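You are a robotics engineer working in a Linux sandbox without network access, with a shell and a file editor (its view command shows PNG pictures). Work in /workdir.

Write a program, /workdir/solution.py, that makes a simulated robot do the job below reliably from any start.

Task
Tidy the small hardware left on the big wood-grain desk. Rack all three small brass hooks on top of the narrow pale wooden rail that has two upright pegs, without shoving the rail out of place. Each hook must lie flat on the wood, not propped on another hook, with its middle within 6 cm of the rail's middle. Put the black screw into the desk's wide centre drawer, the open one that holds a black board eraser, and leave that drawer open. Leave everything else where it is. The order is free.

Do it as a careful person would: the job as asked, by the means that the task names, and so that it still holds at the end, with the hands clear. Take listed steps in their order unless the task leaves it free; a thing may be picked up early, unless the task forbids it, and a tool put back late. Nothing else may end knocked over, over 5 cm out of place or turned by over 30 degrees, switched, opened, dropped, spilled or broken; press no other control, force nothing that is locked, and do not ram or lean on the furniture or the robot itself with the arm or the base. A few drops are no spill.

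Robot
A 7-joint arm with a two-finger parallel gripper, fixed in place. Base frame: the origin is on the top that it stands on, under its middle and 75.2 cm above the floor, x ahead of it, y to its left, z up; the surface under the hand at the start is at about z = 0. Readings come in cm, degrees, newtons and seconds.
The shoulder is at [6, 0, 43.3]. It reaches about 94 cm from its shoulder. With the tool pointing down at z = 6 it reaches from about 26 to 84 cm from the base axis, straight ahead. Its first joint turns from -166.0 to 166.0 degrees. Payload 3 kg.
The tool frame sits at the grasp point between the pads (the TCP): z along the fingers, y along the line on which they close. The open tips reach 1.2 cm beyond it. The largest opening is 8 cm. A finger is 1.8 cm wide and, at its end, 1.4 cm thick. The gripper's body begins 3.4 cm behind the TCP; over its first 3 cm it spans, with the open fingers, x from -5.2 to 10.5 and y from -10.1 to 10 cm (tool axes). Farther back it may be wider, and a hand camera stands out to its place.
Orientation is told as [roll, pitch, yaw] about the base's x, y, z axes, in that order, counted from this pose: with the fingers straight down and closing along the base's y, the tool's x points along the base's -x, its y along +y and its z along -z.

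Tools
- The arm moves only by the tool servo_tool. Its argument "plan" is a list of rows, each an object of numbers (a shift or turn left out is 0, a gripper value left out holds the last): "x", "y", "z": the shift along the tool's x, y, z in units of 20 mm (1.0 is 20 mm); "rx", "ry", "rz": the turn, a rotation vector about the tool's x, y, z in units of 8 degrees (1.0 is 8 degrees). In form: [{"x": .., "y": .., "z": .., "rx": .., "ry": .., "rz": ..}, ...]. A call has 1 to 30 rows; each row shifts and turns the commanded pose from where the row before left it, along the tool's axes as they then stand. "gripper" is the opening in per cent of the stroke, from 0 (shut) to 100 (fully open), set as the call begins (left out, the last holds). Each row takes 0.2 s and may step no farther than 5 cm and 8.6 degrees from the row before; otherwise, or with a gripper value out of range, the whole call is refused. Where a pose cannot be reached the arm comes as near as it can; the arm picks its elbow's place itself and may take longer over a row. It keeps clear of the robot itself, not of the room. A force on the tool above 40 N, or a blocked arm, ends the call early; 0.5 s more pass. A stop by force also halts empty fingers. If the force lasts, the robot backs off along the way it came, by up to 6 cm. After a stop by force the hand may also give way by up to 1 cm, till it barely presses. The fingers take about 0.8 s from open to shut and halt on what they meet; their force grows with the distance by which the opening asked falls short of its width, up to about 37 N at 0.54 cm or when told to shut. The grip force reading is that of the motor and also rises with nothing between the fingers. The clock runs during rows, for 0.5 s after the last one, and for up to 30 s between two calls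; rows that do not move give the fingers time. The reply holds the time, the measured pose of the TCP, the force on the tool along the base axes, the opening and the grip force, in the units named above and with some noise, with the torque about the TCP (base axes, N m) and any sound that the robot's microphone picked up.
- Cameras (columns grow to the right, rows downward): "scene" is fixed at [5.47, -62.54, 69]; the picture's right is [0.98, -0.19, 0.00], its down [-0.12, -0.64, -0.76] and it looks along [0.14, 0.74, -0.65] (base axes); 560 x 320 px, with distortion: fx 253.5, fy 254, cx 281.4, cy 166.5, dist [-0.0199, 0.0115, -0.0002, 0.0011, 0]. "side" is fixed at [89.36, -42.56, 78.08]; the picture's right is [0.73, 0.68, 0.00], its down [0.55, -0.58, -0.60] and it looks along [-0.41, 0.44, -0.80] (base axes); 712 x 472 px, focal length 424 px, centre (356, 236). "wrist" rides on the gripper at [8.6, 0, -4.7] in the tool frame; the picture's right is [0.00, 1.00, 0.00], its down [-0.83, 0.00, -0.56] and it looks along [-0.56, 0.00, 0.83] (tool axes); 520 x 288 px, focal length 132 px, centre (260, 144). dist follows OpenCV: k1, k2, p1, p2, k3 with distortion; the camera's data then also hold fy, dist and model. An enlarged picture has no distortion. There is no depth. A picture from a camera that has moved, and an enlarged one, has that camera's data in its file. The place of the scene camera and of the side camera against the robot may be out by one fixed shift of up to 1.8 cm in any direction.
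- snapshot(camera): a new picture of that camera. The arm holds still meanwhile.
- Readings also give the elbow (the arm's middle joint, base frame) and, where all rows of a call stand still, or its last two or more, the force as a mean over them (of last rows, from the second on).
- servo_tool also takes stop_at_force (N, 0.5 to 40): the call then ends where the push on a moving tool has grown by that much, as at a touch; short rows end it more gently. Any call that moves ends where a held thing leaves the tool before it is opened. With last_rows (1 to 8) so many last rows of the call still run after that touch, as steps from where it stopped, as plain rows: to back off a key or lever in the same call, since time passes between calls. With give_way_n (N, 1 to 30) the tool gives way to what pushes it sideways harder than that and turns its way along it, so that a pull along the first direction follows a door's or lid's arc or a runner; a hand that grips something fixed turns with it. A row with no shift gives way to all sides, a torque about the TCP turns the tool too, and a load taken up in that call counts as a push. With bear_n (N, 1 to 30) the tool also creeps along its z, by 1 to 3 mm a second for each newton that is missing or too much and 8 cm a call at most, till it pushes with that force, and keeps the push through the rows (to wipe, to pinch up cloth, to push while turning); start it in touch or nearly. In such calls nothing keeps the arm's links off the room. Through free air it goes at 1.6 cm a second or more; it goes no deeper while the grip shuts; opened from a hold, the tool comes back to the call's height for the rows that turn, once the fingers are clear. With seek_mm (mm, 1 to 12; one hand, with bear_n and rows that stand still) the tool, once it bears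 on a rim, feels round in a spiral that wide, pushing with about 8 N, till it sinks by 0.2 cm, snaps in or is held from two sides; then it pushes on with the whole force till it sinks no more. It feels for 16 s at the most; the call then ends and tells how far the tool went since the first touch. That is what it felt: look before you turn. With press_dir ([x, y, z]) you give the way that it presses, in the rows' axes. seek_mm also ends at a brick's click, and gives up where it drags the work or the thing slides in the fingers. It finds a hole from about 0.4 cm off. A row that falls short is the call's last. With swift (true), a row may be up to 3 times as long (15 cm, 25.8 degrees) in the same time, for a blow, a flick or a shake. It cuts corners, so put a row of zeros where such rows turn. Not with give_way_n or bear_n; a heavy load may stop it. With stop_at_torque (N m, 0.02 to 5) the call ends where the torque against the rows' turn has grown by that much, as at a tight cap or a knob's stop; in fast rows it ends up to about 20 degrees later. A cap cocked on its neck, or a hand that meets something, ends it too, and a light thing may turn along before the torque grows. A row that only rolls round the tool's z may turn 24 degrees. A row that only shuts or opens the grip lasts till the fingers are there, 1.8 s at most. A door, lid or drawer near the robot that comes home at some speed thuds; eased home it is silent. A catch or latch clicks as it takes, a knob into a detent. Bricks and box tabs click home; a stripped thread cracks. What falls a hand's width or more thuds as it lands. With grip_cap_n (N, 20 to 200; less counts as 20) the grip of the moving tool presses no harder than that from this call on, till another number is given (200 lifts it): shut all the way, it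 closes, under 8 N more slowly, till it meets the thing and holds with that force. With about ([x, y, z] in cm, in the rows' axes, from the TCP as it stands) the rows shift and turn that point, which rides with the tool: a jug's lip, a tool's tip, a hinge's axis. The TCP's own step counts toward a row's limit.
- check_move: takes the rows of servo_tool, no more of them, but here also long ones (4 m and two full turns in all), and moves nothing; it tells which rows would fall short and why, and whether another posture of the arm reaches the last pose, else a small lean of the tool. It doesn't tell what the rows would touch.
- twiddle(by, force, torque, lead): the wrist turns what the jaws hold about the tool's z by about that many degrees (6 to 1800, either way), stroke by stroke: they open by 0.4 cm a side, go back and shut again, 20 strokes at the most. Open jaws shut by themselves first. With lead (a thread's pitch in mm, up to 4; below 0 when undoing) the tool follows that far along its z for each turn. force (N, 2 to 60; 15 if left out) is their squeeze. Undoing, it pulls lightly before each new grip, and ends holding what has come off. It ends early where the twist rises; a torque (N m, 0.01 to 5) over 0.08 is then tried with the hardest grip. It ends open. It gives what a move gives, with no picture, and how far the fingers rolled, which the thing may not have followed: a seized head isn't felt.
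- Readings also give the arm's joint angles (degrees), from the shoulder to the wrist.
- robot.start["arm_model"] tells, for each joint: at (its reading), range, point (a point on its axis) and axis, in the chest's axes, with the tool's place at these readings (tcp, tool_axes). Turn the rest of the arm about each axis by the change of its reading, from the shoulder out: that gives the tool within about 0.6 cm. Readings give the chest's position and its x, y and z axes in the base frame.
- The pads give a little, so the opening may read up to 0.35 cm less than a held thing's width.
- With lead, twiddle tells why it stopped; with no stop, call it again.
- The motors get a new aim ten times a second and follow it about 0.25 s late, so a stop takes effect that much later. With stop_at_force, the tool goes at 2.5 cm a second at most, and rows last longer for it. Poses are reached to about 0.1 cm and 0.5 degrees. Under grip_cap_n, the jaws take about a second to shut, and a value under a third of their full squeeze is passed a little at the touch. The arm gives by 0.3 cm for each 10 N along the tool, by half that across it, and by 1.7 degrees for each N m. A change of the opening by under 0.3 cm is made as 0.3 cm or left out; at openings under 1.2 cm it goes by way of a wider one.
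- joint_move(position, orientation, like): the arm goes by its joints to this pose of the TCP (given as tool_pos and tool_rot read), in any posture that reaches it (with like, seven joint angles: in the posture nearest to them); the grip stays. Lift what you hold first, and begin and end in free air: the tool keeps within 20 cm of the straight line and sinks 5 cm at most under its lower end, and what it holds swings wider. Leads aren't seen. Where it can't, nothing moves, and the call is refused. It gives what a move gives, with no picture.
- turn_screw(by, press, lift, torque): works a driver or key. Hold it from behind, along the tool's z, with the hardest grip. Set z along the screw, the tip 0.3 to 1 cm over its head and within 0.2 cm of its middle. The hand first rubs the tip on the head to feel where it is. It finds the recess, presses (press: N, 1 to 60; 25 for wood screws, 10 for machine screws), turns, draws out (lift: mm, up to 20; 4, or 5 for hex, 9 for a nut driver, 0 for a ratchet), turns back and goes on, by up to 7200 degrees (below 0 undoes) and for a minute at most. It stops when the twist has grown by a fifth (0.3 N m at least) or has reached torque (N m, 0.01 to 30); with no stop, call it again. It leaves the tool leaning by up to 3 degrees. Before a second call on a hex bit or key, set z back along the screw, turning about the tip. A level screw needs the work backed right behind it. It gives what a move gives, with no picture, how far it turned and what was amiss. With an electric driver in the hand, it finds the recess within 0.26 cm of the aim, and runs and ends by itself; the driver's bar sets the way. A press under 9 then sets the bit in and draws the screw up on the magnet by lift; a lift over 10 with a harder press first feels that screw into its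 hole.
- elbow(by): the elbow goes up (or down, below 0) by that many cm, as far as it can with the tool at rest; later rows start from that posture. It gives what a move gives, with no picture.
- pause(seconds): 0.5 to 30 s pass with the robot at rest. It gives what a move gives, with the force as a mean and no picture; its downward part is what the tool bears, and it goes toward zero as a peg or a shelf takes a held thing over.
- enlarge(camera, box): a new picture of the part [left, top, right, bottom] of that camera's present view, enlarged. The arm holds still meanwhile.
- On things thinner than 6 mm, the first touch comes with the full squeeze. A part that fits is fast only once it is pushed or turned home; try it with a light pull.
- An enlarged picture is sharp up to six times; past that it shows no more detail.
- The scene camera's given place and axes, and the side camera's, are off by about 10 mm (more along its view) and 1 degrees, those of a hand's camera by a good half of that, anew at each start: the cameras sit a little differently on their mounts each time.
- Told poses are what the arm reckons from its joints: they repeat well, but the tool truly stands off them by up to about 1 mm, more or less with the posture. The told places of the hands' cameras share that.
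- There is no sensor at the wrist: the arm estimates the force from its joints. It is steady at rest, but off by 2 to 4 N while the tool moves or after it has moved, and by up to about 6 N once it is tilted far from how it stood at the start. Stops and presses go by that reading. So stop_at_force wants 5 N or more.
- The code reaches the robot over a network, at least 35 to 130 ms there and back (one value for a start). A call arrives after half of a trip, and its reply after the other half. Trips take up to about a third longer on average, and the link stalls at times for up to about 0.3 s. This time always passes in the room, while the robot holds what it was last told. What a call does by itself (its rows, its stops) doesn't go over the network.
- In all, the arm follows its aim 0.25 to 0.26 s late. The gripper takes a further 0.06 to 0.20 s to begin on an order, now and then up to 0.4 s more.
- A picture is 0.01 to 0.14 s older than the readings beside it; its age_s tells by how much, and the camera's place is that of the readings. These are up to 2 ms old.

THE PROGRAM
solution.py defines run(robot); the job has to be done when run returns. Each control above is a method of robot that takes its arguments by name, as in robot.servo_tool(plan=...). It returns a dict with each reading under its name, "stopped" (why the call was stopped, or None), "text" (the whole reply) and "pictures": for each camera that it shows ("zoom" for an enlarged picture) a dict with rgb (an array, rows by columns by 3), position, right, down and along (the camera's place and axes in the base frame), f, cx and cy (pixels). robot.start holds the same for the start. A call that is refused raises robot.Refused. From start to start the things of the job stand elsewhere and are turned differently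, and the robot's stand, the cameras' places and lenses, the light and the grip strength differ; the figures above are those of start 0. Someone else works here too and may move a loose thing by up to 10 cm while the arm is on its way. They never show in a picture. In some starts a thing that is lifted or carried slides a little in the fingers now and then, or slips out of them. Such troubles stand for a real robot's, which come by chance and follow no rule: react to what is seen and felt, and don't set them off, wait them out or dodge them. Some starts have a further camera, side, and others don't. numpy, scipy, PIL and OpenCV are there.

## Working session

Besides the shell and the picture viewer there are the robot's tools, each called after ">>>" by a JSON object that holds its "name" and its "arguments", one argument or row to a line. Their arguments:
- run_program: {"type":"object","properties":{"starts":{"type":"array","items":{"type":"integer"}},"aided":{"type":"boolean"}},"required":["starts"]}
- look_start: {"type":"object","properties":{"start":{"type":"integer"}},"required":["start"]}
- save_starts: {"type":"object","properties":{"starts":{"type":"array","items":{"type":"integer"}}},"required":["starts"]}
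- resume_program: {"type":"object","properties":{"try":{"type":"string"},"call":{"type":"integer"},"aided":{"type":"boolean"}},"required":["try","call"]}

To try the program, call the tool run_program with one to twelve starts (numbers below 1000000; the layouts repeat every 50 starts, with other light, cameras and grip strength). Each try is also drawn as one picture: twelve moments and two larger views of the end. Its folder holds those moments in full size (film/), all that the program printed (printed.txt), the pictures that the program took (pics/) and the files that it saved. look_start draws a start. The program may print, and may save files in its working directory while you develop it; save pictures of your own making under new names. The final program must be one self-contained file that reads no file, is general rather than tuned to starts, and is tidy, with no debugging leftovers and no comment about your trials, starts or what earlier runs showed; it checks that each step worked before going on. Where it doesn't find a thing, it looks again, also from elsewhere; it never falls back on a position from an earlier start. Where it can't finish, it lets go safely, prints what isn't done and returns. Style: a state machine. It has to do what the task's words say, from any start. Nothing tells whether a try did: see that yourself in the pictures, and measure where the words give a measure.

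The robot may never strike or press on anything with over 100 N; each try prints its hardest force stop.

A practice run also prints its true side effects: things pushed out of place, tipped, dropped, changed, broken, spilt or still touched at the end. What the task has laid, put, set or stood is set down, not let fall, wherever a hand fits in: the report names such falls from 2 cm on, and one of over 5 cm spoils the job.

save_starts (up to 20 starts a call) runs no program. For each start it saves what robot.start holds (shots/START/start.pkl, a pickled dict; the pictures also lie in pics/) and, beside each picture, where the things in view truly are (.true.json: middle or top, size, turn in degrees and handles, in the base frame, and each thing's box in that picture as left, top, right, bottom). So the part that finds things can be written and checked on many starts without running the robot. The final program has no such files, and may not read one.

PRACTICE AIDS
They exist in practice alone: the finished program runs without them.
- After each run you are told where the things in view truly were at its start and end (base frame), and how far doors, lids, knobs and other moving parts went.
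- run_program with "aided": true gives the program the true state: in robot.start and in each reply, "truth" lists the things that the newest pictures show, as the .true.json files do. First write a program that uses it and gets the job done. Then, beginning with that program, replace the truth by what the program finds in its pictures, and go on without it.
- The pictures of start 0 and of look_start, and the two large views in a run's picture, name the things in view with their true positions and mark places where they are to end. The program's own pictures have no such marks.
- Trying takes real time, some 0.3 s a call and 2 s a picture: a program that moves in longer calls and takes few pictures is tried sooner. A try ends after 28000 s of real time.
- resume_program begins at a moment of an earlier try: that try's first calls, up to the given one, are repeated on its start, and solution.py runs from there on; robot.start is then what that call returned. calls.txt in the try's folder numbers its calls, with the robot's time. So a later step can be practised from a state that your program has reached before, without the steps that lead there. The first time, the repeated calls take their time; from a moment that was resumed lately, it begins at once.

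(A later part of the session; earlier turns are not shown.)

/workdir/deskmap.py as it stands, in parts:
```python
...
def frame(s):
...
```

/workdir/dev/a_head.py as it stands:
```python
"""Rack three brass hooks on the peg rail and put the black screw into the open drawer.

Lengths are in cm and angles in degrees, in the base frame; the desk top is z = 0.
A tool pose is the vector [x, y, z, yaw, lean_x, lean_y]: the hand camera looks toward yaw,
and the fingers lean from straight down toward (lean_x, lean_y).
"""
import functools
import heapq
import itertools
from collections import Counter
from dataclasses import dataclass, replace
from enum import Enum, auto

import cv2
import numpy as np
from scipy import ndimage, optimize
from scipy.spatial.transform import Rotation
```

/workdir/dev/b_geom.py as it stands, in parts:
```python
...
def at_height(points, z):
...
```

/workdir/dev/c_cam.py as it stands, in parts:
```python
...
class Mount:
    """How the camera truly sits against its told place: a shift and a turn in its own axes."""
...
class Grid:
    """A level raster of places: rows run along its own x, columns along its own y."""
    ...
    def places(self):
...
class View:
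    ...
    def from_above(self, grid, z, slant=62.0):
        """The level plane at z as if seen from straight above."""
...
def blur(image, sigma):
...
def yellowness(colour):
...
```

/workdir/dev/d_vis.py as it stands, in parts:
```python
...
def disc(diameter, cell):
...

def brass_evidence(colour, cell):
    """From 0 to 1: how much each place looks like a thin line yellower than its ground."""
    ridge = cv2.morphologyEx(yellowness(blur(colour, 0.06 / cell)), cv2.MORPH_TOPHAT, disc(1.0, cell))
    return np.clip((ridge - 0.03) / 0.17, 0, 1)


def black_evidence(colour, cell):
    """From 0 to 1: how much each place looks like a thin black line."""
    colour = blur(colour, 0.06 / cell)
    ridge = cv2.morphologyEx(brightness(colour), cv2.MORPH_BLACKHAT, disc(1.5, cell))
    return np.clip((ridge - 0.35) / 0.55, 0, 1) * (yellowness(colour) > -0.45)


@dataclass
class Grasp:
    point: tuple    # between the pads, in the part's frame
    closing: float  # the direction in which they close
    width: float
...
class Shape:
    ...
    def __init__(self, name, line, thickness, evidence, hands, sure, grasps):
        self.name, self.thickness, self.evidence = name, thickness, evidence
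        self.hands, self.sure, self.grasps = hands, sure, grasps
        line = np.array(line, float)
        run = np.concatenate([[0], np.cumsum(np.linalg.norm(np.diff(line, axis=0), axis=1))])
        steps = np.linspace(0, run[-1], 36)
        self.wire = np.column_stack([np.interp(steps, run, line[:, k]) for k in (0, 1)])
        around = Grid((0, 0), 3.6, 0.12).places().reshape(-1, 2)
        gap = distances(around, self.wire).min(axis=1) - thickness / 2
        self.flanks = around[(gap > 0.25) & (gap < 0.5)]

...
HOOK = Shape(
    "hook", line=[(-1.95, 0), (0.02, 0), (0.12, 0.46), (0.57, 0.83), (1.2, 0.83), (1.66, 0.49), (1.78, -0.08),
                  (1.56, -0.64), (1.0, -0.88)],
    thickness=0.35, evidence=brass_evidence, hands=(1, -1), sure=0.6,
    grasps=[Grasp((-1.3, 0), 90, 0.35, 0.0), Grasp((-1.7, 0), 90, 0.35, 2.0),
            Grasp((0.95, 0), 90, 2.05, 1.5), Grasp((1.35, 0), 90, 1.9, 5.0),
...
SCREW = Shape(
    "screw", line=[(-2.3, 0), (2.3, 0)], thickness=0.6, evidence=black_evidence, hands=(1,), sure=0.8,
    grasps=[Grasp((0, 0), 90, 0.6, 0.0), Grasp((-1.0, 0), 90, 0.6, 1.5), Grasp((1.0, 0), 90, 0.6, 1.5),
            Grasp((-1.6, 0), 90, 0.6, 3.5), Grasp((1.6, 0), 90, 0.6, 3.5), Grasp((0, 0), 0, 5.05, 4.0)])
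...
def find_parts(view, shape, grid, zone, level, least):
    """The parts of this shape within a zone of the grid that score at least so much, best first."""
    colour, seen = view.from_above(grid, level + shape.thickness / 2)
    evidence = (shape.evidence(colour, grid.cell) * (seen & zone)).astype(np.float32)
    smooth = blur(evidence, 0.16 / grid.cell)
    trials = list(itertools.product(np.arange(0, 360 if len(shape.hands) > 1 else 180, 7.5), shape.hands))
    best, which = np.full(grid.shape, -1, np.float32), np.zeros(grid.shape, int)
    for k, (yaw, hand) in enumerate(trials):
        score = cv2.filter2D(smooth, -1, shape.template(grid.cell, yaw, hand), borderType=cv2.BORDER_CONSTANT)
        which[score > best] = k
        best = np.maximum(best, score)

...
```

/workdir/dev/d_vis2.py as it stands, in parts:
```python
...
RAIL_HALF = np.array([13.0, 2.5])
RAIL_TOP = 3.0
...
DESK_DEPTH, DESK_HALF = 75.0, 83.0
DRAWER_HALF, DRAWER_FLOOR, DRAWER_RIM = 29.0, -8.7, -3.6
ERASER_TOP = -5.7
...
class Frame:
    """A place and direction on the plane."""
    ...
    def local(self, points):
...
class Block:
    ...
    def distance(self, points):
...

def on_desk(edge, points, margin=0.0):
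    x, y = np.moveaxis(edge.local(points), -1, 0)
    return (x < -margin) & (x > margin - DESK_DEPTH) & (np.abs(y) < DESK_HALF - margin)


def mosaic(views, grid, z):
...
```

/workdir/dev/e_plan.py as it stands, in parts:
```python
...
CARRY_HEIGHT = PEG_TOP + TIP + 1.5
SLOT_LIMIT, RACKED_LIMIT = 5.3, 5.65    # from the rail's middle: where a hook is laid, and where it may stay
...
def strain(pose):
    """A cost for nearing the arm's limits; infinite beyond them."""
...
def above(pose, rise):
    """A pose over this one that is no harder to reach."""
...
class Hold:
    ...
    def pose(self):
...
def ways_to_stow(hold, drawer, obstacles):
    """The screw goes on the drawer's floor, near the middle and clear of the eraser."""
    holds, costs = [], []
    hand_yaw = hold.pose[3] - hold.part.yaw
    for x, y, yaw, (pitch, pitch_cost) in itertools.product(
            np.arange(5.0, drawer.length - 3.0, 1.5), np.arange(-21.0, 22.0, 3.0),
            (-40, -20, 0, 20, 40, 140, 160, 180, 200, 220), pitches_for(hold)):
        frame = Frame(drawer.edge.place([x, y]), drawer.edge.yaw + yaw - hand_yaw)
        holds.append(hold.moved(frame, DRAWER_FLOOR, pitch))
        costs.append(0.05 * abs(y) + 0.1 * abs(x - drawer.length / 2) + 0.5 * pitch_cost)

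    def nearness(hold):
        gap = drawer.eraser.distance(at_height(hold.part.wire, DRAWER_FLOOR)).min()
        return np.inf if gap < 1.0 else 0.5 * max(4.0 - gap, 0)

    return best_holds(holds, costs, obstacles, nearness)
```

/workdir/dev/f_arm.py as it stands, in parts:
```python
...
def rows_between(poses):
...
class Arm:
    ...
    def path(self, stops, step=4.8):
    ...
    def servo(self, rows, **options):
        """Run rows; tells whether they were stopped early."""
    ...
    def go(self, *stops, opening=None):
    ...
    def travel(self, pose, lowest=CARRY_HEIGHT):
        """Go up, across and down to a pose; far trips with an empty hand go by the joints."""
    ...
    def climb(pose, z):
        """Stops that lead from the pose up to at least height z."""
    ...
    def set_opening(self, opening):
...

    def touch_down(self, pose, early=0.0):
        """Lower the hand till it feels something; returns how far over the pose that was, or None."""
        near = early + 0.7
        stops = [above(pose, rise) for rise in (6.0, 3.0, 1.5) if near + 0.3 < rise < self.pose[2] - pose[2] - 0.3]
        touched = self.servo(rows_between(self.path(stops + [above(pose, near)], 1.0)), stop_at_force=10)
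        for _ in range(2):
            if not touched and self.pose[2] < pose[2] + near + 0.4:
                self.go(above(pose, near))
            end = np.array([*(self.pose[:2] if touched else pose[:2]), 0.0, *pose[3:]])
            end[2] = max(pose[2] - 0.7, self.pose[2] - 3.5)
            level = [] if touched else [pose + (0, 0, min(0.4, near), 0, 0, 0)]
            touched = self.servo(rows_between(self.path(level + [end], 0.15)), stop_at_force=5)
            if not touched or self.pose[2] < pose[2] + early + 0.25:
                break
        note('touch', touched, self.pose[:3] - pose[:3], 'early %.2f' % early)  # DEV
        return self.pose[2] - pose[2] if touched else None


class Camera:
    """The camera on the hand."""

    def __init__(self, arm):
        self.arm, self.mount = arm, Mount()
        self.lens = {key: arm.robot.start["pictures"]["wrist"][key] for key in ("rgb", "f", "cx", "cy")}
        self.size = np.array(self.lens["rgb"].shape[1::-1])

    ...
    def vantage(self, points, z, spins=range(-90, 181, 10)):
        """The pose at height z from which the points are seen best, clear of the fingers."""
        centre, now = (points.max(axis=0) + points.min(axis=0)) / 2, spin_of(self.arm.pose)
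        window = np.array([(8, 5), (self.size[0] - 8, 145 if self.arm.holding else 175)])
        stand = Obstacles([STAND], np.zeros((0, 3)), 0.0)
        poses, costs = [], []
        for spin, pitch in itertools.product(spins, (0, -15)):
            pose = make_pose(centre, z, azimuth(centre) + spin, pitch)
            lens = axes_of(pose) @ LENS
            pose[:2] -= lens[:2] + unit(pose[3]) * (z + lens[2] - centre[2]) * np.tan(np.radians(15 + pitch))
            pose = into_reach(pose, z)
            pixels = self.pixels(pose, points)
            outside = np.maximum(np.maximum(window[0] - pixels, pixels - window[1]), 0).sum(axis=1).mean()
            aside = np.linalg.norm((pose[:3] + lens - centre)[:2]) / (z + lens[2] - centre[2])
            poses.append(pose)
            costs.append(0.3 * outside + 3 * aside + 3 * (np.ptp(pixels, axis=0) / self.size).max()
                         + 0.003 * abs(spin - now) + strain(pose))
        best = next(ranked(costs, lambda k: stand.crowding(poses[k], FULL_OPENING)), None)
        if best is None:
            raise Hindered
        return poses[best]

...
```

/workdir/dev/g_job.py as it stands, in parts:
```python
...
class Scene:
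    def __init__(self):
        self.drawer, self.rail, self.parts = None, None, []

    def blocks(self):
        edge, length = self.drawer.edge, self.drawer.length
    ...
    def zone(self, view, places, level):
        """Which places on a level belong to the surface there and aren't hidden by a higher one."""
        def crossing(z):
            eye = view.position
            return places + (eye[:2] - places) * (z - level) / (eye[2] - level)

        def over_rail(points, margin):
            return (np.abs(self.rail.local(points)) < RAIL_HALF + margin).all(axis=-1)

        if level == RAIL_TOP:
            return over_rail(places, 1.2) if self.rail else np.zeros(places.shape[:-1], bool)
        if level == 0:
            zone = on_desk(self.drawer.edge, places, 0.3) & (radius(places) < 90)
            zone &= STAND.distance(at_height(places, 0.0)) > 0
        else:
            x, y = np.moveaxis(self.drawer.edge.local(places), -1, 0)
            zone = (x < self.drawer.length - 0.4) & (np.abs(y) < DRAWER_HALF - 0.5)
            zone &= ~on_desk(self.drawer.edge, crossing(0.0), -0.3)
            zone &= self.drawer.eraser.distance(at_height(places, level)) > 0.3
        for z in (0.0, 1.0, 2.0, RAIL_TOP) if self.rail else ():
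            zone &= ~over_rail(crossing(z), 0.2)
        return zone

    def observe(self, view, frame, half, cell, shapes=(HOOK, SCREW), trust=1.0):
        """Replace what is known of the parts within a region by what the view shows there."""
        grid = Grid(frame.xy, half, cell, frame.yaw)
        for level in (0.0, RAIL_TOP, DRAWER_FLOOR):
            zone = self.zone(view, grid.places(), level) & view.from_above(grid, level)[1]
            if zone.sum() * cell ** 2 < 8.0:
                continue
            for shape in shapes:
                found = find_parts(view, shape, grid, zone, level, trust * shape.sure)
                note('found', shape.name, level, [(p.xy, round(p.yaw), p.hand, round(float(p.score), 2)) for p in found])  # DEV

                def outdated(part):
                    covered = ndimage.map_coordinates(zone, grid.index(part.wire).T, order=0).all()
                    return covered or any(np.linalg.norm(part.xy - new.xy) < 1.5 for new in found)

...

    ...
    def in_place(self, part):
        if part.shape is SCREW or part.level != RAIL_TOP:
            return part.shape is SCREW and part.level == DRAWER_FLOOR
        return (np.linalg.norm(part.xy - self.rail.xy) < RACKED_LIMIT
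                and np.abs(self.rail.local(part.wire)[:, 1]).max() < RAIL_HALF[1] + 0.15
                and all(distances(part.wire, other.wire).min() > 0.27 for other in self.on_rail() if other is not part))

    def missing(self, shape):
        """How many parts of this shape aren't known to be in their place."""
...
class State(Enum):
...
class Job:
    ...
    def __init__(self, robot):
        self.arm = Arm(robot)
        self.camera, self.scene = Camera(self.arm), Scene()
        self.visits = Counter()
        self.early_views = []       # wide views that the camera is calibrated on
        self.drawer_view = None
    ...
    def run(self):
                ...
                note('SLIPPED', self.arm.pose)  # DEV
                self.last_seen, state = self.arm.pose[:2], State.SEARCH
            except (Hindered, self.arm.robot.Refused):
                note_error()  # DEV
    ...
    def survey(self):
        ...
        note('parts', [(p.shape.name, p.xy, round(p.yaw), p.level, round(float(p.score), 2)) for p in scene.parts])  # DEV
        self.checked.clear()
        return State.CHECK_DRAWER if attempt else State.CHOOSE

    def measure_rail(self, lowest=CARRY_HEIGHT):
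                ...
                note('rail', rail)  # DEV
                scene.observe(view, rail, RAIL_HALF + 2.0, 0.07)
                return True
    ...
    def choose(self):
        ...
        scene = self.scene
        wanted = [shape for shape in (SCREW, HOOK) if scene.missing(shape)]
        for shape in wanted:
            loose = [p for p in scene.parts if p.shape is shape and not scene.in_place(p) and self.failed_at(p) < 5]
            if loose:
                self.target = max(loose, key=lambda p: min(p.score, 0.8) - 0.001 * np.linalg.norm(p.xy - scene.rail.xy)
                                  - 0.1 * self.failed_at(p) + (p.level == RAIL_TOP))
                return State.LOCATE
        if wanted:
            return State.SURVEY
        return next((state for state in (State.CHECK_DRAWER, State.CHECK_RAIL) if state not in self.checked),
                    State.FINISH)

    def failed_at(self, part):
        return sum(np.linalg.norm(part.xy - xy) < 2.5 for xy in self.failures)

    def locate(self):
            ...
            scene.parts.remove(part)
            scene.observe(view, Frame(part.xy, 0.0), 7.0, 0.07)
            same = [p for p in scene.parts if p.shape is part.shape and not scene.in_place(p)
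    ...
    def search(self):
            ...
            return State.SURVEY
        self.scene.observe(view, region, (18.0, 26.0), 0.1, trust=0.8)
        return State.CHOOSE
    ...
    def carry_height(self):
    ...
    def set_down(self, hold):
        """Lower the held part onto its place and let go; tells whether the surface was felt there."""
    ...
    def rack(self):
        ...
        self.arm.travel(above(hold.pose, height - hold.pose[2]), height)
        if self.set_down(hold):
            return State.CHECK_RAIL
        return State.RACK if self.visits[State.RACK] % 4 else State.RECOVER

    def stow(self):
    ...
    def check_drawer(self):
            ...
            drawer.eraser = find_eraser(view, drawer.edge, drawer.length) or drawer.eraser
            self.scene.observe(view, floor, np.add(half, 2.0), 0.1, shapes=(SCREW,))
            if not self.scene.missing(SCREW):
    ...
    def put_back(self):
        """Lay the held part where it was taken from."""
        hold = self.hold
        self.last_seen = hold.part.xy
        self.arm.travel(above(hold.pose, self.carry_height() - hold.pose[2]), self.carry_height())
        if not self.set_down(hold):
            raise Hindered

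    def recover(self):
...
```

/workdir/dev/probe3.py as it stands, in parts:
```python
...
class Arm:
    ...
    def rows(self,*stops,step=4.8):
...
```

```bash
cd /workdir; cat > ed.py <<'E'
def rep(f,a,b,n=1):
    f='/workdir/dev/'+f; s=open(f).read()
    assert s.count(a)>=1,(f,a); assert n==0 or s.count(a)==n,(f,a,s.count(a))
    open(f,'w').write(s.replace(a,b))
E
python - <<'E'
from ed import rep
rep('d_vis.py','''def brass_evidence(colour, cell):
    """From 0 to 1: how much each place looks like a thin line yellower than its ground."""
    ridge = cv2.morphologyEx(yellowness(blur(colour, 0.06 / cell)), cv2.MORPH_TOPHAT, disc(1.0, cell))
    return np.clip((ridge - 0.03) / 0.17, 0, 1)


def black_evidence(colour, cell):
''','''def brass_evidence(colour, cell):
    """From 0 to 1: how much each place looks like a thin line yellower than its ground, highlights included."""
    tint = cv2.morphologyEx(yellowness(blur(colour, 0.04 / cell)), cv2.MORPH_CLOSE, disc(0.35, cell))
    return np.clip((cv2.morphologyEx(tint, cv2.MORPH_TOPHAT, disc(1.0, cell)) - 0.03) / 0.17, 0, 1)


def line_evidence(colour, cell):
    """From 0 to 1: how much each place stands out of smooth yellow wood whose grain runs along the rows."""
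    ground = cv2.medianBlur(colour.astype(np.uint8), int(1.1 / cell) | 1).astype(np.float32)
    contrast = np.abs(np.log((blur(colour, 0.04 / cell) + 8) / (ground + 8))).max(axis=-1)
    contrast = cv2.morphologyEx(contrast, cv2.MORPH_CLOSE, disc(0.35, cell))
    contrast = cv2.morphologyEx(contrast, cv2.MORPH_TOPHAT, np.ones((int(4.5 / cell) | 1, 1), np.uint8))
    return np.clip((contrast - 0.1) / 0.18, 0, 1)


def black_evidence(colour, cell):
''')
rep('d_vis.py','''        self.name, self.thickness, self.evidence = name, thickness, evidence
''','''        self.name, self.thickness = name, thickness
        self.evidence = evidence    # on the desk's top, and on the paler woods
''')
rep('d_vis.py','evidence=brass_evidence, hands=(1, -1), sure=0.6,','evidence=(brass_evidence, line_evidence), hands=(1, -1), sure=0.7,')
rep('d_vis.py','thickness=0.6, evidence=black_evidence, hands','thickness=0.6, evidence=(black_evidence,) * 2, hands')
rep('d_vis.py','shape.evidence(colour, grid.cell) *','shape.evidence[level != 0](colour, grid.cell) *')
rep('d_vis2.py','''def on_desk(edge, points, margin=0.0):
    x, y = np.moveaxis(edge.local(points), -1, 0)
    return (x < -margin) & (x > margin - DESK_DEPTH) & (np.abs(y) < DESK_HALF - margin)
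''','''def on_desk(edge, points, margin=0.0):
    """Which points are over the desk's top, at least a margin behind its front edge."""
    x, y = np.moveaxis(edge.local(points), -1, 0)
    return (x < -margin) & (x > 2.0 - DESK_DEPTH) & (np.abs(y) < DESK_HALF - 2.0)
''')
rep('e_plan.py','''    """The screw goes on the drawer's floor, near the middle and clear of the eraser."""
    holds, costs = [], []
    hand_yaw = hold.pose[3] - hold.part.yaw
''','''    """The screw goes on the drawer's floor, clear of the eraser, by a way that doesn't lead over the room's floor."""
    holds, costs = [], []
    hand_yaw = hold.pose[3] - hold.part.yaw
    from_x, from_y = drawer.edge.local(hold.part.xy)
''')
rep('e_plan.py','''        costs.append(0.05 * abs(y) + 0.1 * abs(x - drawer.length / 2) + 0.5 * pitch_cost)
''','''        crossing = np.interp(0.0, (min(from_x, 0.0), x), (from_y, y))
        costs.append(0.05 * abs(y) + 0.1 * abs(x - drawer.length / 2) + 0.3 * max(abs(crossing) - 20.0, 0)
                     + 0.5 * pitch_cost)
''')
rep('f_arm.py','''            level = [] if touched else [pose + (0, 0, min(0.4, near), 0, 0, 0)]
            touched = self.servo(rows_between(self.path(level + [end], 0.15)), stop_at_force=5)
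''','''            level = [] if touched else [pose + (0, 0, 0.35, 0, 0, 0)]
            touched = self.servo(rows_between(self.path(level + [end], 0.08)), stop_at_force=5)
''')
rep('f_arm.py','near = early + 0.7','near = early + 0.6')
rep('f_arm.py','''    def __init__(self, arm):
        self.arm, self.mount = arm, Mount()
''','''    def __init__(self, arm, scene):
        self.arm, self.scene, self.mount = arm, scene, Mount()
''')
rep('f_arm.py','''            poses.append(pose)
            costs.append(0.3 * outside + 3 * aside + 3 * (np.ptp(pixels, axis=0) / self.size).max()
                         + 0.003 * abs(spin - now) + strain(pose))
''','''            held_past_edge = self.arm.holding and not on_desk(self.scene.drawer.edge, pose, 3.0)
            poses.append(pose)
            costs.append(0.3 * outside + 3 * aside + 3 * (np.ptp(pixels, axis=0) / self.size).max()
                         + 0.003 * abs(spin - now) + 2.0 * held_past_edge + strain(pose))
''')
rep('g_job.py','''        self.arm = Arm(robot)
        self.camera, self.scene = Camera(self.arm), Scene()
''','''        self.arm, self.scene = Arm(robot), Scene()
        self.camera = Camera(self.arm, self.scene)
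''')
rep('g_job.py','''    def observe(self, view, frame, half, cell, shapes=(HOOK, SCREW), trust=1.0):
        """Replace what is known of the parts within a region by what the view shows there."""
        grid = Grid(frame.xy, half, cell, frame.yaw)
        for level in (0.0, RAIL_TOP, DRAWER_FLOOR):
            zone = self.zone(view, grid.places(), level) & view.from_above(grid, level)[1]
            if zone.sum() * cell ** 2 < 8.0:
                continue
            for shape in shapes:
''','''    def observe(self, view, frame, half, cell, levels, trust=1.0):
        """Replace what is known of the parts within a region by what the view shows there."""
        grid = Grid(frame.xy, half, cell, frame.yaw)
        for level in levels:
            zone = self.zone(view, grid.places(), level) & view.from_above(grid, level)[1]
            if zone.sum() * cell ** 2 < 8.0:
                continue
            for shape in (HOOK, SCREW):
''')
rep('g_job.py','scene.observe(view, rail, RAIL_HALF + 2.0, 0.07)','scene.observe(view, rail, RAIL_HALF + 2.0, 0.07, (RAIL_TOP,))')
rep('g_job.py','scene.observe(view, Frame(part.xy, 0.0), 7.0, 0.07)','scene.observe(view, Frame(part.xy, scene.rail.yaw), 7.0, 0.07, (part.level,))')
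rep('g_job.py','self.scene.observe(view, region, (18.0, 26.0), 0.1, trust=0.8)','self.scene.observe(view, region, (18.0, 26.0), 0.1, (0.0, DRAWER_FLOOR), trust=0.8)')
rep('g_job.py','self.scene.observe(view, floor, np.add(half, 2.0), 0.1, shapes=(SCREW,))','self.scene.observe(view, floor, np.add(half, 2.0), 0.1, (DRAWER_FLOOR,))')
E
grep -n "def on_desk" -A4 dev/d_vis2.py
```

```text
48:def on_desk(edge, points, margin=0.0):
49-    """Which points are over the desk's top, at least a margin behind its front edge."""
50-    x, y = np.moveaxis(edge.local(points), -1, 0)
51-    return (x < -margin) & (x > 2.0 - DESK_DEPTH) & (np.abs(y) < DESK_HALF - 2.0)
52-
```

```bash
cd /workdir; python - <<'E'
from ed import rep
rep('g_job.py','''        self.drawer, self.rail, self.parts = None, None, []
''','''        self.drawer, self.rail, self.parts = None, None, []
        self.screw_fell = False     # then it is to be set down by hand, even if it lies in the drawer
''')
rep('g_job.py','''            zone &= self.drawer.eraser.distance(at_height(places, level)) > 0.3
''','''            for z in (level, ERASER_TOP):
                zone &= self.drawer.eraser.distance(at_height(crossing(z), z)) > 0.2
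''')
rep('g_job.py','''        if part.shape is SCREW or part.level != RAIL_TOP:
            return part.shape is SCREW and part.level == DRAWER_FLOOR
        return (np.linalg.norm(part.xy - self.rail.xy) < RACKED_LIMIT
''','''        if part.shape is SCREW:
            return part.level == DRAWER_FLOOR and not self.screw_fell
        return (part.level == RAIL_TOP and np.linalg.norm(part.xy - self.rail.xy) < RACKED_LIMIT
''')
rep('g_job.py','''                self.last_seen, state = self.arm.pose[:2], State.SEARCH
''','''                self.scene.screw_fell = self.hold.part.shape is SCREW
                self.last_seen, state = self.arm.pose[:2], State.SEARCH
''')
rep('g_job.py','''        wanted = [shape for shape in (SCREW, HOOK) if scene.missing(shape)]
        for shape in wanted:
            loose = [p for p in scene.parts if p.shape is shape and not scene.in_place(p) and self.failed_at(p) < 5]
            if loose:
                self.target = max(loose, key=lambda p: min(p.score, 0.8) - 0.001 * np.linalg.norm(p.xy - scene.rail.xy)
                                  - 0.1 * self.failed_at(p) + (p.level == RAIL_TOP))
                return State.LOCATE
        if wanted:
            return State.SURVEY
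''','''        loose = [p for p in scene.parts if scene.missing(p.shape) and not scene.in_place(p) and self.failed_at(p) < 5]
        scene.screw_fell &= any(part.shape is SCREW for part in loose)
        if loose:
            self.target = max(loose, key=self.urgency)
            near_rail = (np.abs(scene.rail.local(self.target.xy)) < RAIL_HALF + 20.0).all()
            return State.CHECK_RAIL if near_rail and State.CHECK_RAIL not in self.checked else State.LOCATE
        if scene.missing(SCREW) or scene.missing(HOOK):
            return State.SURVEY
''')
rep('g_job.py','''    def failed_at(self, part):
''','''    def urgency(self, part):
        """Sure sightings come first; of these a stray on the rail, then the screw, then hooks near the rail."""
        return (min(part.score / part.shape.sure, 1.1) - 0.15 * self.failed_at(part) + 0.2 * (part.level == RAIL_TOP)
                + 0.1 * (part.shape is SCREW) - 0.001 * np.linalg.norm(part.xy - self.scene.rail.xy))

    def failed_at(self, part):
''')
rep('g_job.py','''        self.checked.clear()
        return State.CHECK_DRAWER if attempt else State.CHOOSE
''','''        self.checked = {State.CHECK_RAIL}
        return State.CHECK_DRAWER if attempt else State.CHOOSE
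''')
rep('g_job.py','''        if self.set_down(hold):
            return State.CHECK_DRAWER
''','''        if self.set_down(hold):
            scene.screw_fell = False
            return State.CHECK_DRAWER
''')
rep('g_job.py','''        """Lay the held part where it was taken from."""
        hold = self.hold
        self.last_seen = hold.part.xy
        self.arm.travel(above(hold.pose, self.carry_height() - hold.pose[2]), self.carry_height())
        if not self.set_down(hold):
            raise Hindered
''','''        """Lay the held part where it was taken from, or failing that on whatever is under the hand."""
        arm, hold, height = self.arm, self.hold, self.carry_height()
        with contextlib.suppress(Hindered):
            arm.travel(above(hold.pose, height - hold.pose[2]), height)
            self.set_down(hold)
        if arm.holding:
            arm.feel_along([arm.pose - (0, 0, arm.pose[2] - DRAWER_FLOOR, 0, 0, 0)], step=0.2, force=5)
            arm.set_opening(hold.opening)
            arm.go(*arm.climb(arm.pose, CARRY_HEIGHT))
        self.last_seen = arm.pose[:2]
''')
rep('a_head.py','import functools','import contextlib\nimport functools')
rep('f_arm.py','''    def touch_down(self''','''    def feel_along(self, stops, step, force):
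        """Move in small steps till the push on the tool grows by this force; tells whether it did."""
        return self.servo(rows_between(self.path(stops, step)), stop_at_force=force)

    def touch_down(self''')
rep('f_arm.py','self.servo(rows_between(self.path(stops + [above(pose, near)], 1.0)), stop_at_force=10)','self.feel_along(stops + [above(pose, near)], step=1.0, force=10)')
rep('f_arm.py','self.servo(rows_between(self.path(level + [end], 0.08)), stop_at_force=5)','self.feel_along(level + [end], step=0.08, force=5)')
E
cat build.py; python build.py; python -c "import solution"
```

```text
import glob,sys
src=''.join(open(f).read() for f in sorted(glob.glob('/workdir/dev/[a-g]_*.py')))
if 'final' in sys.argv:
    src=''.join(l for l in src.splitlines(True) if not l.rstrip().endswith('# DEV'))
else:
    src+=open('/workdir/dev/z_dev.py').read()
open('/workdir/solution.py','w').write(src)
compile(src,'solution.py','exec'); print(len(src.splitlines()),'lines')
1537 lines
```

>>> {"name": "run_program", "arguments": {
  "starts": [3,4,8,12,22,33,38,32]
}}

```text
start 3: the program ran to its end; ended at 228 s after 136 calls; force stops 0; side effects: none; picture: runs/007_start3/film.png
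truly, at the start (base frame, cm): cup hook middle [63.4, 54.0, 0.2], turned -96.0 degrees; dowel rail middle [55.4, 30.6, 1.5], turned 101.0 degrees; cup hook middle [54.9, 52.0, 0.2], turned 69.0 degrees; cup hook middle [32.7, 44.1, 0.2], turned -112.0 degrees; cabinet screw middle [51.3, 15.6, 0.5], turned -159.0 degrees; center drawer top [21.2, 49.5, -8.7], turned -135.0 degrees; center drawer middle [22.8, 47.8, -8.2], slid to 24.0 (shut 0.0, open 30.0)
truly, at the end (base frame, cm): cup hook middle [54.8, 33.4, 3.2], turned 11.0 degrees; dowel rail middle [55.4, 30.6, 1.5], turned 101.0 degrees; cup hook middle [56.3, 27.2, 3.2], turned 11.0 degrees; cup hook middle [55.4, 30.3, 3.2], turned 11.0 degrees; cabinet screw middle [16.1, 54.6, -8.2], turned -45.0 degrees; center drawer top [21.2, 49.5, -8.7], turned -135.0 degrees; center drawer middle [22.8, 47.8, -8.2], slid to 24.0 (shut 0.0, open 30.0); board eraser middle [29.7, 60.8, -7.2], turned -127.0 degrees
truly, parts that move: center drawer slides from 0 (shut) to 300 (open) mm: 240 at the start, 240 to 240 on the way, 240 at the end; right rail dowel slides from 0 (shut) to 12 (open) mm: 0 at the start, 0 to 0 on the way, 0 at the end; left rail dowel slides from 0 (shut) to 12 (open) mm: 0 at the start, 0 to 0 on the way, 0 at the end; left top drawer slides from 0 (shut) to 380 (open) mm: 78 at the start, 78 to 78 on the way, 78 at the end; left middle drawer slides from 0 (shut) to 380 (open) mm: 170 at the start, 170 to 170 on the way, 170 at the end
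Done: three hooks on the rail, the screw in the drawer.
FIND_DRAW:1 SURVEY:1 CHOOSE:7 LOCATE:4 PICK:4 STOW:1 CHECK_DRA:2 CHECK_RAI:4 RACK:3 slips 0 real 463

start 4: the program ran to its end; ended at 214 s after 138 calls; force stops 0; side effects: long screw was dropped, not set down; cabinet screw was let fall 16 cm into its place; picture: runs/007_start4/film.png
truly, at the start (base frame, cm): cup hook middle [76.0, 46.0, 0.2], turned 40.0 degrees; dowel rail middle [60.0, 37.9, 1.5], turned -101.0 degrees; cup hook middle [52.0, 50.2, 0.2], turned -79.0 degrees; cup hook middle [41.8, 39.1, 0.2], turned -84.0 degrees; cabinet screw middle [16.3, 29.6, 0.5], turned 102.0 degrees; center drawer top [24.7, 53.0, -8.7], turned -135.0 degrees; center drawer middle [26.4, 51.4, -8.2], slid to 24.0 (shut 0.0, open 30.0); board eraser middle [33.2, 64.3, -7.2], turned -127.0 degrees
truly, at the end (base frame, cm): cup hook middle [60.8, 41.6, 3.2], turned -10.0 degrees; dowel rail middle [60.0, 37.9, 1.5], turned -101.0 degrees; cup hook middle [59.6, 34.7, 3.2], turned -11.0 degrees; cup hook middle [60.0, 38.2, 3.2], turned -11.0 degrees; cabinet screw middle [7.4, 40.4, -8.3], turned 163.0 degrees; center drawer top [24.7, 53.0, -8.7], turned -135.0 degrees; center drawer middle [26.4, 51.4, -8.2], slid to 24.0 (shut 0.0, open 30.0); board eraser middle [33.2, 64.3, -7.2], turned -127.0 degrees
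truly, parts that move: center drawer slides from 0 (shut) to 300 (open) mm: 240 at the start, 240 to 240 on the way, 240 at the end; left rail dowel slides from 0 (shut) to 12 (open) mm: 0 at the start, 0 to 0 on the way, 0 at the end; right rail dowel slides from 0 (shut) to 12 (open) mm: 0 at the start, 0 to 0 on the way, 0 at the end; right top drawer slides from 0 (shut) to 380 (open) mm: 98 at the start, 98 to 98 on the way, 98 at the end; right middle drawer slides from 0 (shut) to 380 (open) mm: 165 at the start, 165 to 165 on the way, 165 at the end; left top drawer slides from 0 (shut) to 380 (open) mm: 78 at the start, 78 to 78 on the way, 78 at the end
Done: three hooks on the rail, the screw in the drawer.
FIND_DRAW:1 SURVEY:1 CHOOSE:10 LOCATE:7 PICK:4 STOW:1 SEARCH:1 CHECK_RAI:4 RACK:3 CHECK_DRA:1 slips 1 real 415

start 8: the program ran to its end; ended at 227 s after 141 calls; force stops 1, the hardest at 40 N; side effects: none; picture: runs/007_start8/film.png
truly, at the start (base frame, cm): cup hook middle [59.3, 66.7, 0.2], turned -158.0 degrees; dowel rail middle [60.3, 32.0, 1.5], turned 123.0 degrees; cup hook middle [50.5, 46.7, 0.2], turned -52.0 degrees; cup hook middle [32.6, 46.7, 0.2], turned 30.0 degrees; cabinet screw middle [46.1, 16.0, 0.5], turned -132.0 degrees; center drawer top [21.2, 49.5, -8.7], turned -135.0 degrees; left rail dowel middle [64.7, 25.4, 3.6], slid to 0.0 (shut 0.0, open 1.2); right rail dowel middle [55.9, 38.7, 3.6], slid to 0.0 (shut 0.0, open 1.2)
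truly, at the end (base frame, cm): cup hook middle [58.1, 35.6, 3.2], turned -137.0 degrees; dowel rail middle [60.3, 32.0, 1.5], turned 123.0 degrees; cup hook middle [62.2, 29.3, 3.2], turned 34.0 degrees; cup hook middle [60.4, 32.2, 3.2], turned 33.0 degrees; cabinet screw middle [15.7, 54.5, -8.2], turned -44.0 degrees; center drawer top [21.2, 49.5, -8.7], turned -135.0 degrees; center drawer middle [22.8, 47.8, -8.2], slid to 24.0 (shut 0.0, open 30.0); board eraser middle [29.7, 60.8, -7.2], turned -127.0 degrees
truly, parts that move: left rail dowel slides from 0 (shut) to 12 (open) mm: 0 at the start, 0 to 0 on the way, 0 at the end; right rail dowel slides from 0 (shut) to 12 (open) mm: 0 at the start, 0 to 0 on the way, 0 at the end; center drawer slides from 0 (shut) to 300 (open) mm: 240 at the start, 240 to 240 on the way, 240 at the end; left top drawer slides from 0 (shut) to 380 (open) mm: 78 at the start, 78 to 78 on the way, 78 at the end; left middle drawer slides from 0 (shut) to 380 (open) mm: 170 at the start, 170 to 170 on the way, 170 at the end
Done: three hooks on the rail, the screw in the drawer.
FIND_DRAW:1 SURVEY:1 CHOOSE:7 LOCATE:4 PICK:4 STOW:1 CHECK_DRA:2 CHECK_RAI:4 RACK:3 slips 0 real 452

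start 12: the program ran to its end; ended at 250 s after 151 calls; force stops 0; side effects: none; picture: runs/007_start12/film.png
truly, at the start (base frame, cm): cup hook middle [45.8, 13.1, 0.2], turned -27.0 degrees; dowel rail middle [24.7, 34.8, 1.5], turned 94.0 degrees; cup hook middle [39.3, 28.9, 0.2], turned -48.0 degrees; cup hook middle [17.4, 52.5, 0.2], turned 97.0 degrees; cabinet screw middle [24.5, 58.6, 0.5], turned -40.0 degrees; center drawer top [60.0, 55.0, -8.7], turned 90.0 degrees; left rail dowel middle [25.3, 26.8, 3.6], slid to 0.0 (shut 0.0, open 1.2); right rail dowel middle [24.1, 42.8, 3.6], slid to 0.0 (shut 0.0, open 1.2); AAA battery middle [33.0, 13.8, 0.5], turned 90.0 degrees; board eraser middle [62.0, 41.0, -7.2], turned 98.0 degrees
truly, at the end (base frame, cm): cup hook middle [24.5, 38.5, 3.2], turned 4.0 degrees; dowel rail middle [24.7, 34.8, 1.5], turned 94.0 degrees; cup hook middle [25.1, 31.8, 3.2], turned 4.0 degrees; cup hook middle [24.8, 35.2, 3.2], turned 4.0 degrees; cabinet screw middle [69.1, 37.0, -8.2], turned 0.0 degrees; center drawer top [60.0, 55.0, -8.7], turned 90.0 degrees; center drawer middle [57.7, 55.0, -8.2], slid to 24.0 (shut 0.0, open 30.0); board eraser middle [62.0, 41.0, -7.2], turned 98.0 degrees; right rail dowel middle [24.1, 42.8, 3.6], slid to 0.0 (shut 0.0, open 1.2)
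truly, parts that move: left rail dowel slides from 0 (shut) to 12 (open) mm: 0 at the start, 0 to 0 on the way, 0 at the end; right rail dowel slides from 0 (shut) to 12 (open) mm: 0 at the start, 0 to 0 on the way, 0 at the end; center drawer slides from 0 (shut) to 300 (open) mm: 240 at the start, 240 to 240 on the way, 240 at the end; left top drawer slides from 0 (shut) to 380 (open) mm: 78 at the start, 78 to 78 on the way, 78 at the end; left middle drawer slides from 0 (shut) to 380 (open) mm: 170 at the start, 170 to 170 on the way, 170 at the end
Done: three hooks on the rail, the screw in the drawer.
FIND_DRAW:3 SURVEY:1 CHOOSE:7 LOCATE:4 PICK:4 STOW:1 CHECK_DRA:2 CHECK_RAI:4 RACK:3 slips 0 real 498

start 22: the program ran to its end; ended at 233 s after 135 calls; force stops 0; side effects: none; picture: runs/007_start22/film.png
truly, at the start (base frame, cm): cup hook middle [51.6, 5.0, 0.2], turned 70.0 degrees; dowel rail middle [40.3, -6.9, 1.5], turned -100.0 degrees; cup hook middle [48.5, 0.0, 0.2], turned 0.0 degrees; cup hook middle [24.4, -11.1, 0.2], turned -19.0 degrees; cabinet screw middle [26.4, -19.2, 0.5], turned -164.0 degrees; center drawer top [60.0, 20.0, -8.7], turned -180.0 degrees; right rail dowel middle [38.9, -14.8, 3.6], slid to 0.0 (shut 0.0, open 1.2); left rail dowel middle [41.7, 1.0, 3.6], slid to 0.0 (shut 0.0, open 1.2); AAA battery middle [70.4, -7.0, 0.5], turned -180.0 degrees
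truly, at the end (base frame, cm): cup hook middle [39.8, -7.2, 3.2], turned 169.0 degrees; dowel rail middle [40.3, -6.9, 1.5], turned -100.0 degrees; cup hook middle [39.4, -10.8, 3.2], turned 168.0 degrees; cup hook middle [40.8, -3.8, 3.2], turned 169.0 degrees; cabinet screw middle [59.8, 27.4, -8.3], turned -91.0 degrees; center drawer top [60.0, 20.0, -8.7], turned -180.0 degrees; center drawer middle [60.0, 17.7, -8.2], slid to 24.0 (shut 0.0, open 30.0); board eraser middle [74.0, 22.0, -7.2], turned -172.0 degrees; left rail dowel middle [41.7, 1.0, 3.6], slid to 0.0 (shut 0.0, open 1.2)
truly, parts that move: right rail dowel slides from 0 (shut) to 12 (open) mm: 0 at the start, 0 to 0 on the way, 0 at the end; left rail dowel slides from 0 (shut) to 12 (open) mm: 0 at the start, 0 to 0 on the way, 0 at the end; center drawer slides from 0 (shut) to 300 (open) mm: 240 at the start, 240 to 240 on the way, 240 at the end; right top drawer slides from 0 (shut) to 380 (open) mm: 98 at the start, 98 to 98 on the way, 98 at the end; right middle drawer slides from 0 (shut) to 380 (open) mm: 165 at the start, 165 to 165 on the way, 165 at the end
Done: three hooks on the rail, the screw in the drawer.
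FIND_DRAW:1 SURVEY:1 CHOOSE:7 LOCATE:4 PICK:4 STOW:1 CHECK_DRA:2 CHECK_RAI:4 RACK:3 slips 0 real 445

start 33: the program ran to its end; ended at 443 s after 273 calls; force stops 0; side effects: none; picture: runs/007_start33/film.png
truly, at the start (base frame, cm): cup hook middle [37.6, -4.5, 0.2], turned 161.0 degrees; dowel rail middle [33.6, 41.8, 1.5], turned -105.0 degrees; cup hook middle [44.4, 35.1, 0.2], turned 52.0 degrees; cup hook middle [65.5, 45.5, 0.2], turned 70.0 degrees; cabinet screw middle [86.0, 27.4, 0.5], turned -8.0 degrees; center drawer top [81.3, -10.6, -8.7], turned 45.0 degrees; right rail dowel middle [31.6, 34.0, 3.6], slid to 0.0 (shut 0.0, open 1.2); left rail dowel middle [35.6, 49.5, 3.6], slid to 0.0 (shut 0.0, open 1.2); AAA battery middle [33.3, 6.3, 0.5], turned 45.0 degrees
truly, at the end (base frame, cm): cup hook middle [38.5, 33.4, 3.2], turned 161.0 degrees; dowel rail middle [38.8, 33.6, 1.5], turned -108.0 degrees; cup hook middle [44.4, 35.1, 0.2], turned 52.0 degrees; cup hook middle [39.7, 36.5, 3.2], turned 162.0 degrees; cabinet screw middle [82.3, -15.5, -8.2], turned -45.0 degrees; center drawer top [81.3, -10.6, -8.7], turned 45.0 degrees; center drawer middle [79.7, -9.0, -8.2], slid to 24.01 (shut 0.0, open 30.0); board eraser middle [72.8, -21.9, -7.2], turned 53.0 degrees
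truly, parts that move: right rail dowel slides from 0 (shut) to 12 (open) mm: 0 at the start, 0 to 0 on the way, 0 at the end; left rail dowel slides from 0 (shut) to 12 (open) mm: 0 at the start, 0 to 0 on the way, 0 at the end; center drawer slides from 0 (shut) to 300 (open) mm: 240 at the start, 240 to 240.1 on the way, 240.1 at the end; right top drawer slides from 0 (shut) to 380 (open) mm: 98 at the start, 98 to 98 on the way, 98 at the end; right middle drawer slides from 0 (shut) to 380 (open) mm: 165 at the start, 165 to 165 on the way, 165 at the end; left top drawer slides from 0 (shut) to 380 (open) mm: 78 at the start, 78 to 78 on the way, 78 at the end
Not done: 1 of the three hooks not seen racked on the rail.
FIND_DRAW:1 SURVEY:6 CHOOSE:12 LOCATE:6 PICK:3 STOW:1 CHECK_DRA:5 CHECK_RAI:3 RACK:2 slips 0 real 821

start 38: the program ran to its end; ended at 440 s after 264 calls; force stops 0; side effects: none; picture: runs/007_start38/film.png
truly, at the start (base frame, cm): cup hook middle [32.0, -20.0, 0.2], turned 163.0 degrees; dowel rail middle [27.8, 0.7, 1.5], turned 159.0 degrees; cup hook middle [44.6, 0.7, 0.2], turned -115.0 degrees; cup hook middle [47.3, 27.8, 0.2], turned -110.0 degrees; cabinet screw middle [44.2, 36.3, 0.5], turned -19.0 degrees; center drawer top [65.0, -20.0, -8.7], turned 90.0 degrees; left rail dowel middle [35.3, -2.1, 3.6], slid to 0.0 (shut 0.0, open 1.2); AAA battery middle [38.0, -23.3, 0.5], turned 90.0 degrees; right rail dowel middle [20.3, 3.5, 3.6], slid to 0.0 (shut 0.0, open 1.2); center drawer middle [62.7, -20.0, -8.2], slid to 24.0 (shut 0.0, open 30.0)
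truly, at the end (base frame, cm): cup hook middle [32.5, -1.3, 3.2], turned -111.0 degrees; dowel rail middle [28.1, 0.6, 1.5], turned 159.0 degrees; cup hook middle [29.6, -0.1, 3.2], turned -111.0 degrees; cup hook middle [26.6, 1.2, 3.2], turned -111.0 degrees; cabinet screw middle [69.9, -20.2, -8.2], turned -20.0 degrees; center drawer top [65.0, -20.0, -8.7], turned 90.0 degrees; center drawer middle [62.7, -20.0, -8.2], slid to 24.0 (shut 0.0, open 30.0); board eraser middle [67.0, -34.0, -7.2], turned 98.0 degrees
truly, parts that move: left rail dowel slides from 0 (shut) to 12 (open) mm: 0 at the start, 0 to 0 on the way, 0 at the end; right rail dowel slides from 0 (shut) to 12 (open) mm: 0 at the start, 0 to 0 on the way, 0 at the end; center drawer slides from 0 (shut) to 300 (open) mm: 240 at the start, 240 to 240 on the way, 240 at the end; right top drawer slides from 0 (shut) to 380 (open) mm: 98 at the start, 98 to 98 on the way, 98 at the end; right middle drawer slides from 0 (shut) to 380 (open) mm: 165 at the start, 165 to 165 on the way, 165 at the end
Done: three hooks on the rail, the screw in the drawer.
FIND_DRAW:1 SURVEY:1 CHOOSE:10 LOCATE:6 PICK:6 STOW:1 CHECK_DRA:2 CHECK_RAI:5 RACK:12 RECOVER:2 SEARCH:2 slips 0 real 881

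start 32: the program ran to its end; ended at 233 s after 137 calls; force stops 0; side effects: none; picture: runs/007_start32/film.png
truly, at the start (base frame, cm): cup hook middle [52.7, 65.8, 0.2], turned -110.0 degrees; dowel rail middle [79.0, 29.6, 1.5], turned -171.0 degrees; cup hook middle [51.2, 49.9, 0.2], turned -17.0 degrees; cup hook middle [32.0, 36.8, 0.2], turned 173.0 degrees; cabinet screw middle [54.5, 44.3, 0.5], turned 52.0 degrees; center drawer top [24.7, 53.0, -8.7], turned -135.0 degrees; right rail dowel middle [71.1, 28.5, 3.6], slid to 0.0 (shut 0.0, open 1.2)
truly, at the end (base frame, cm): cup hook middle [75.2, 28.9, 3.2], turned -81.0 degrees; dowel rail middle [79.0, 29.6, 1.5], turned -171.0 degrees; cup hook middle [82.2, 30.0, 3.2], turned 10.0 degrees; cup hook middle [78.1, 29.3, 3.2], turned -82.0 degrees; cabinet screw middle [19.8, 58.6, -8.2], turned 135.0 degrees; center drawer top [24.7, 53.0, -8.7], turned -135.0 degrees; center drawer middle [26.4, 51.4, -8.2], slid to 24.0 (shut 0.0, open 30.0); board eraser middle [33.2, 64.4, -7.2], turned -127.0 degrees
truly, parts that move: right rail dowel slides from 0 (shut) to 12 (open) mm: 0 at the start, 0 to 0 on the way, 0 at the end; center drawer slides from 0 (shut) to 300 (open) mm: 240 at the start, 240 to 240 on the way, 240 at the end; left rail dowel slides from 0 (shut) to 12 (open) mm: 0 at the start, 0 to 0 on the way, 0 at the end; left top drawer slides from 0 (shut) to 380 (open) mm: 78 at the start, 78 to 78 on the way, 78 at the end; left middle drawer slides from 0 (shut) to 380 (open) mm: 170 at the start, 170 to 170 on the way, 170 at the end
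Done: three hooks on the rail, the screw in the drawer.
FIND_DRAW:1 SURVEY:1 CHOOSE:6 LOCATE:4 PICK:4 STOW:1 CHECK_DRA:2 RACK:3 CHECK_RAI:3 slips 0 real 460
```

```bash
cd /workdir; sed -i "s/    if 'ound' in r\['text'\].*//" dev/z_dev.py; awk '/==== PICK/{c++} c==1' runs/007_start4/log.txt | cut -c1-210 | head -90
```

```text
==== PICK clock 64
go [ 16.39  29.39   8.76 102.44  -0.     0.  ]
   t65.7 [ 16.38  29.4    8.78 102.7   -0.15  -0.24] w2.44 F [-0.2 -1.7  3. ] q [ 70  24   0 165  -1  -9 -32] {'gripper': 30.0}  
   t69.0 [ 16.4   29.36   1.81 102.2    0.13   0.34] w2.44 F [-1.8 -0.3  0.7] q [ 71  42   0 158   0 -20 -31] {'stop_at_force': 10}  
go [ 16.39  29.39   1.85 102.44  -0.     0.  ]
   t70.0 [ 16.42  29.42   1.9  102.5   -0.08  -0.12] w2.44 F [-2.4 -0.4  0.9] q [ 71  41   0 158  -1 -19 -31]   
   t72.5 [ 16.37  29.38   1.24 102.5   -0.08  -0.12] w2.43 F [-2.2 -0.8  1.7] q [ 71  43   0 157  -1 -19 -31] {'stop_at_force': 5} stopped in row 10: the force on the tool changed by as much as was asked; the c
touch True [-0.02 -0.01 -0.01] early 0.00
   t73.7 [ 16.37  29.38   1.24 102.5   -0.08  -0.12] w0.81 F [-2.1 -0.4  1.4] q [ 71  43   0 157  -1 -19 -31] {'gripper': 0}  
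   t74.6 [ 16.37  29.38   1.24 102.5   -0.08  -0.12] w0.81 F [-2.1 -0.4  1.3] q [ 71  43   0 157  -1 -19 -31]   
go [ 16.37  29.38   8.41 102.5   -0.08  -0.12]
   t76.2 [ 16.36  29.33   8.42 102.5   -0.17  -0.14] w0.81 F [ 0.  -1.7  1.1] q [ 70  25   0 165  -1 -10 -31]   
==== STOW clock 76
ranked cost 1.2 = 0.3 + 0.9
check [ 19.35  58.16  -7.45 135.06  -0.     0.  ] d 59.1 spin 58 every row is in reach
stow (([12.5, -0. ]), 0, ([ 19.35,  58.16,  -7.45, 135.06,  -0.  ,   0.  ]))
go [ 19.35  58.16   8.41 135.06  -0.     0.  ]
   t79.0 [ 17.35  38.58   8.43 113.9   -0.1   -0.26] w0.00 F [-1.8 -1.1  1.6] q [ 72  28   0 150  -5   2 -36]  stopped in row 3: the held thing left the tool; the commanded pose is now the measured one 
   TEXT hest position: [-0.0, 0.01, 43.3]
chest axes: [[1.0, 0.0, 0.0], [0.0, 1.0, 0.0], [0.0, 0.0, 1.0]]
heard: thud
stopped in row 3: the held thing left the tool; the commanded pose is now the measured one
SLIPPED [ 17.35  38.58   8.43 113.9   -0.1   -0.26]
==== SEARCH clock 79
   t80.4 [ 17.36  38.57   8.43 113.8   -0.14  -0.17] w8.00 F [-1.7 -1.   1.5] q [ 72  28   0 150  -5   2 -36] {'gripper': 100.0}  
ranked cost 1.5 = 1.5 + 0.0
go [ 19.35  45.38  26.    73.61  -4.23 -14.39]
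   t82.4 [ 19.31  45.44  26.01  73.61  -4.22 -14.71] w8.00 F [-0.1 -0.7  2. ] q [ 76  10  -2 131   0  54   0]   
  [pic 16]
found hook 0.0 [(([41.79, 39.18]), 277, 1, 0.95)]
found screw 0.0 []
found hook -8.7 [(([ 7.87, 39.77]), 333, 1, 0.59)]
found screw -8.7 [(([ 7.33, 40.28]), 164, 1, 1.0)]
==== CHOOSE clock 82
==== LOCATE clock 82
ranked cost 0.6 = 0.6 + 0.0
go [  7.56  47.36  14.    88.11  -0.49 -14.99]
   t87.4 [  7.56  47.42  13.95  88.21  -0.37 -14.9 ] w8.00 F [-1.1 -2.8  3. ] q [ 85  26   3 130  -2  39   2]   
  [pic 17]
found hook -8.7 []
found screw -8.7 [(([ 7.31, 40.17]), 164, 1, 1.0)]
clutter 0 hold None
==== CHOOSE clock 87
==== CHECK_RAIL clock 87
ranked cost 2.3 = 2.3 + 0.0
go [  7.56  47.42  18.    88.21  -0.37 -14.9 ]
   t89.8 [  7.59  47.41  17.98  88.1   -0.49 -14.79] w8.00 F [-2.8 -1.3  1.3] q [ 84  20   4 131  -2  43   1]   
   t92.4 [ 67.12  37.24  17.97  -4.91 -14.84   1.37] w8.00 F [-2.2  0.8  0.2] q [26 56  5 68  5 69 32] {'joint_move': ([31., 56.,  0., 68.,  0., 69., 36.])}  
go [ 67.09  37.3    8.55  -4.94 -14.94   1.29]
   t93.5 [ 66.97  37.3    8.58  -4.9  -15.14   1.3 ] w8.00 F [-1.4 -2.4  1.8] q [27 67  4 62  5 64 31]   
  [pic 18]
steps [0.97 0.91 0.86 0.8 ]
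rail Frame(xy=([59.98, 37.95]), yaw=(79.26642005608048))
found hook 3.0 []
found screw 3.0 []
on rail []
==== CHOOSE clock 94
==== LOCATE clock 94
ranked cost 0.0 = 0.0 + 0.0
go [ 51.68  51.53   8.75 461.76  -0.     0.  ]
   t97.7 [ 51.72  51.62   8.72 101.8   -0.18  -0.14] w8.00 F [-1.1 -0.5  2.5] q [ 32  57  18  88 -24  40 -40]   
  [pic 19]
found hook 0.0 [(([51.95, 50.26]), 282, 1, 1.0)]
found screw 0.0 []
ranked cost 0.0 = 0.0 + 0.0
check [ 51.68  51.53   1.25 461.76  -0.     0.  ] d 63.7 spin 53 every row is in reach
clutter 0 hold (Grasp(point=(-1.3, 0), closing=90, width=0.35, cost=0.0), 180, 0, 2.15, ([ 51.68,  51.53,   1.25, 461.76,  -0.  ,   0.  ]))
```

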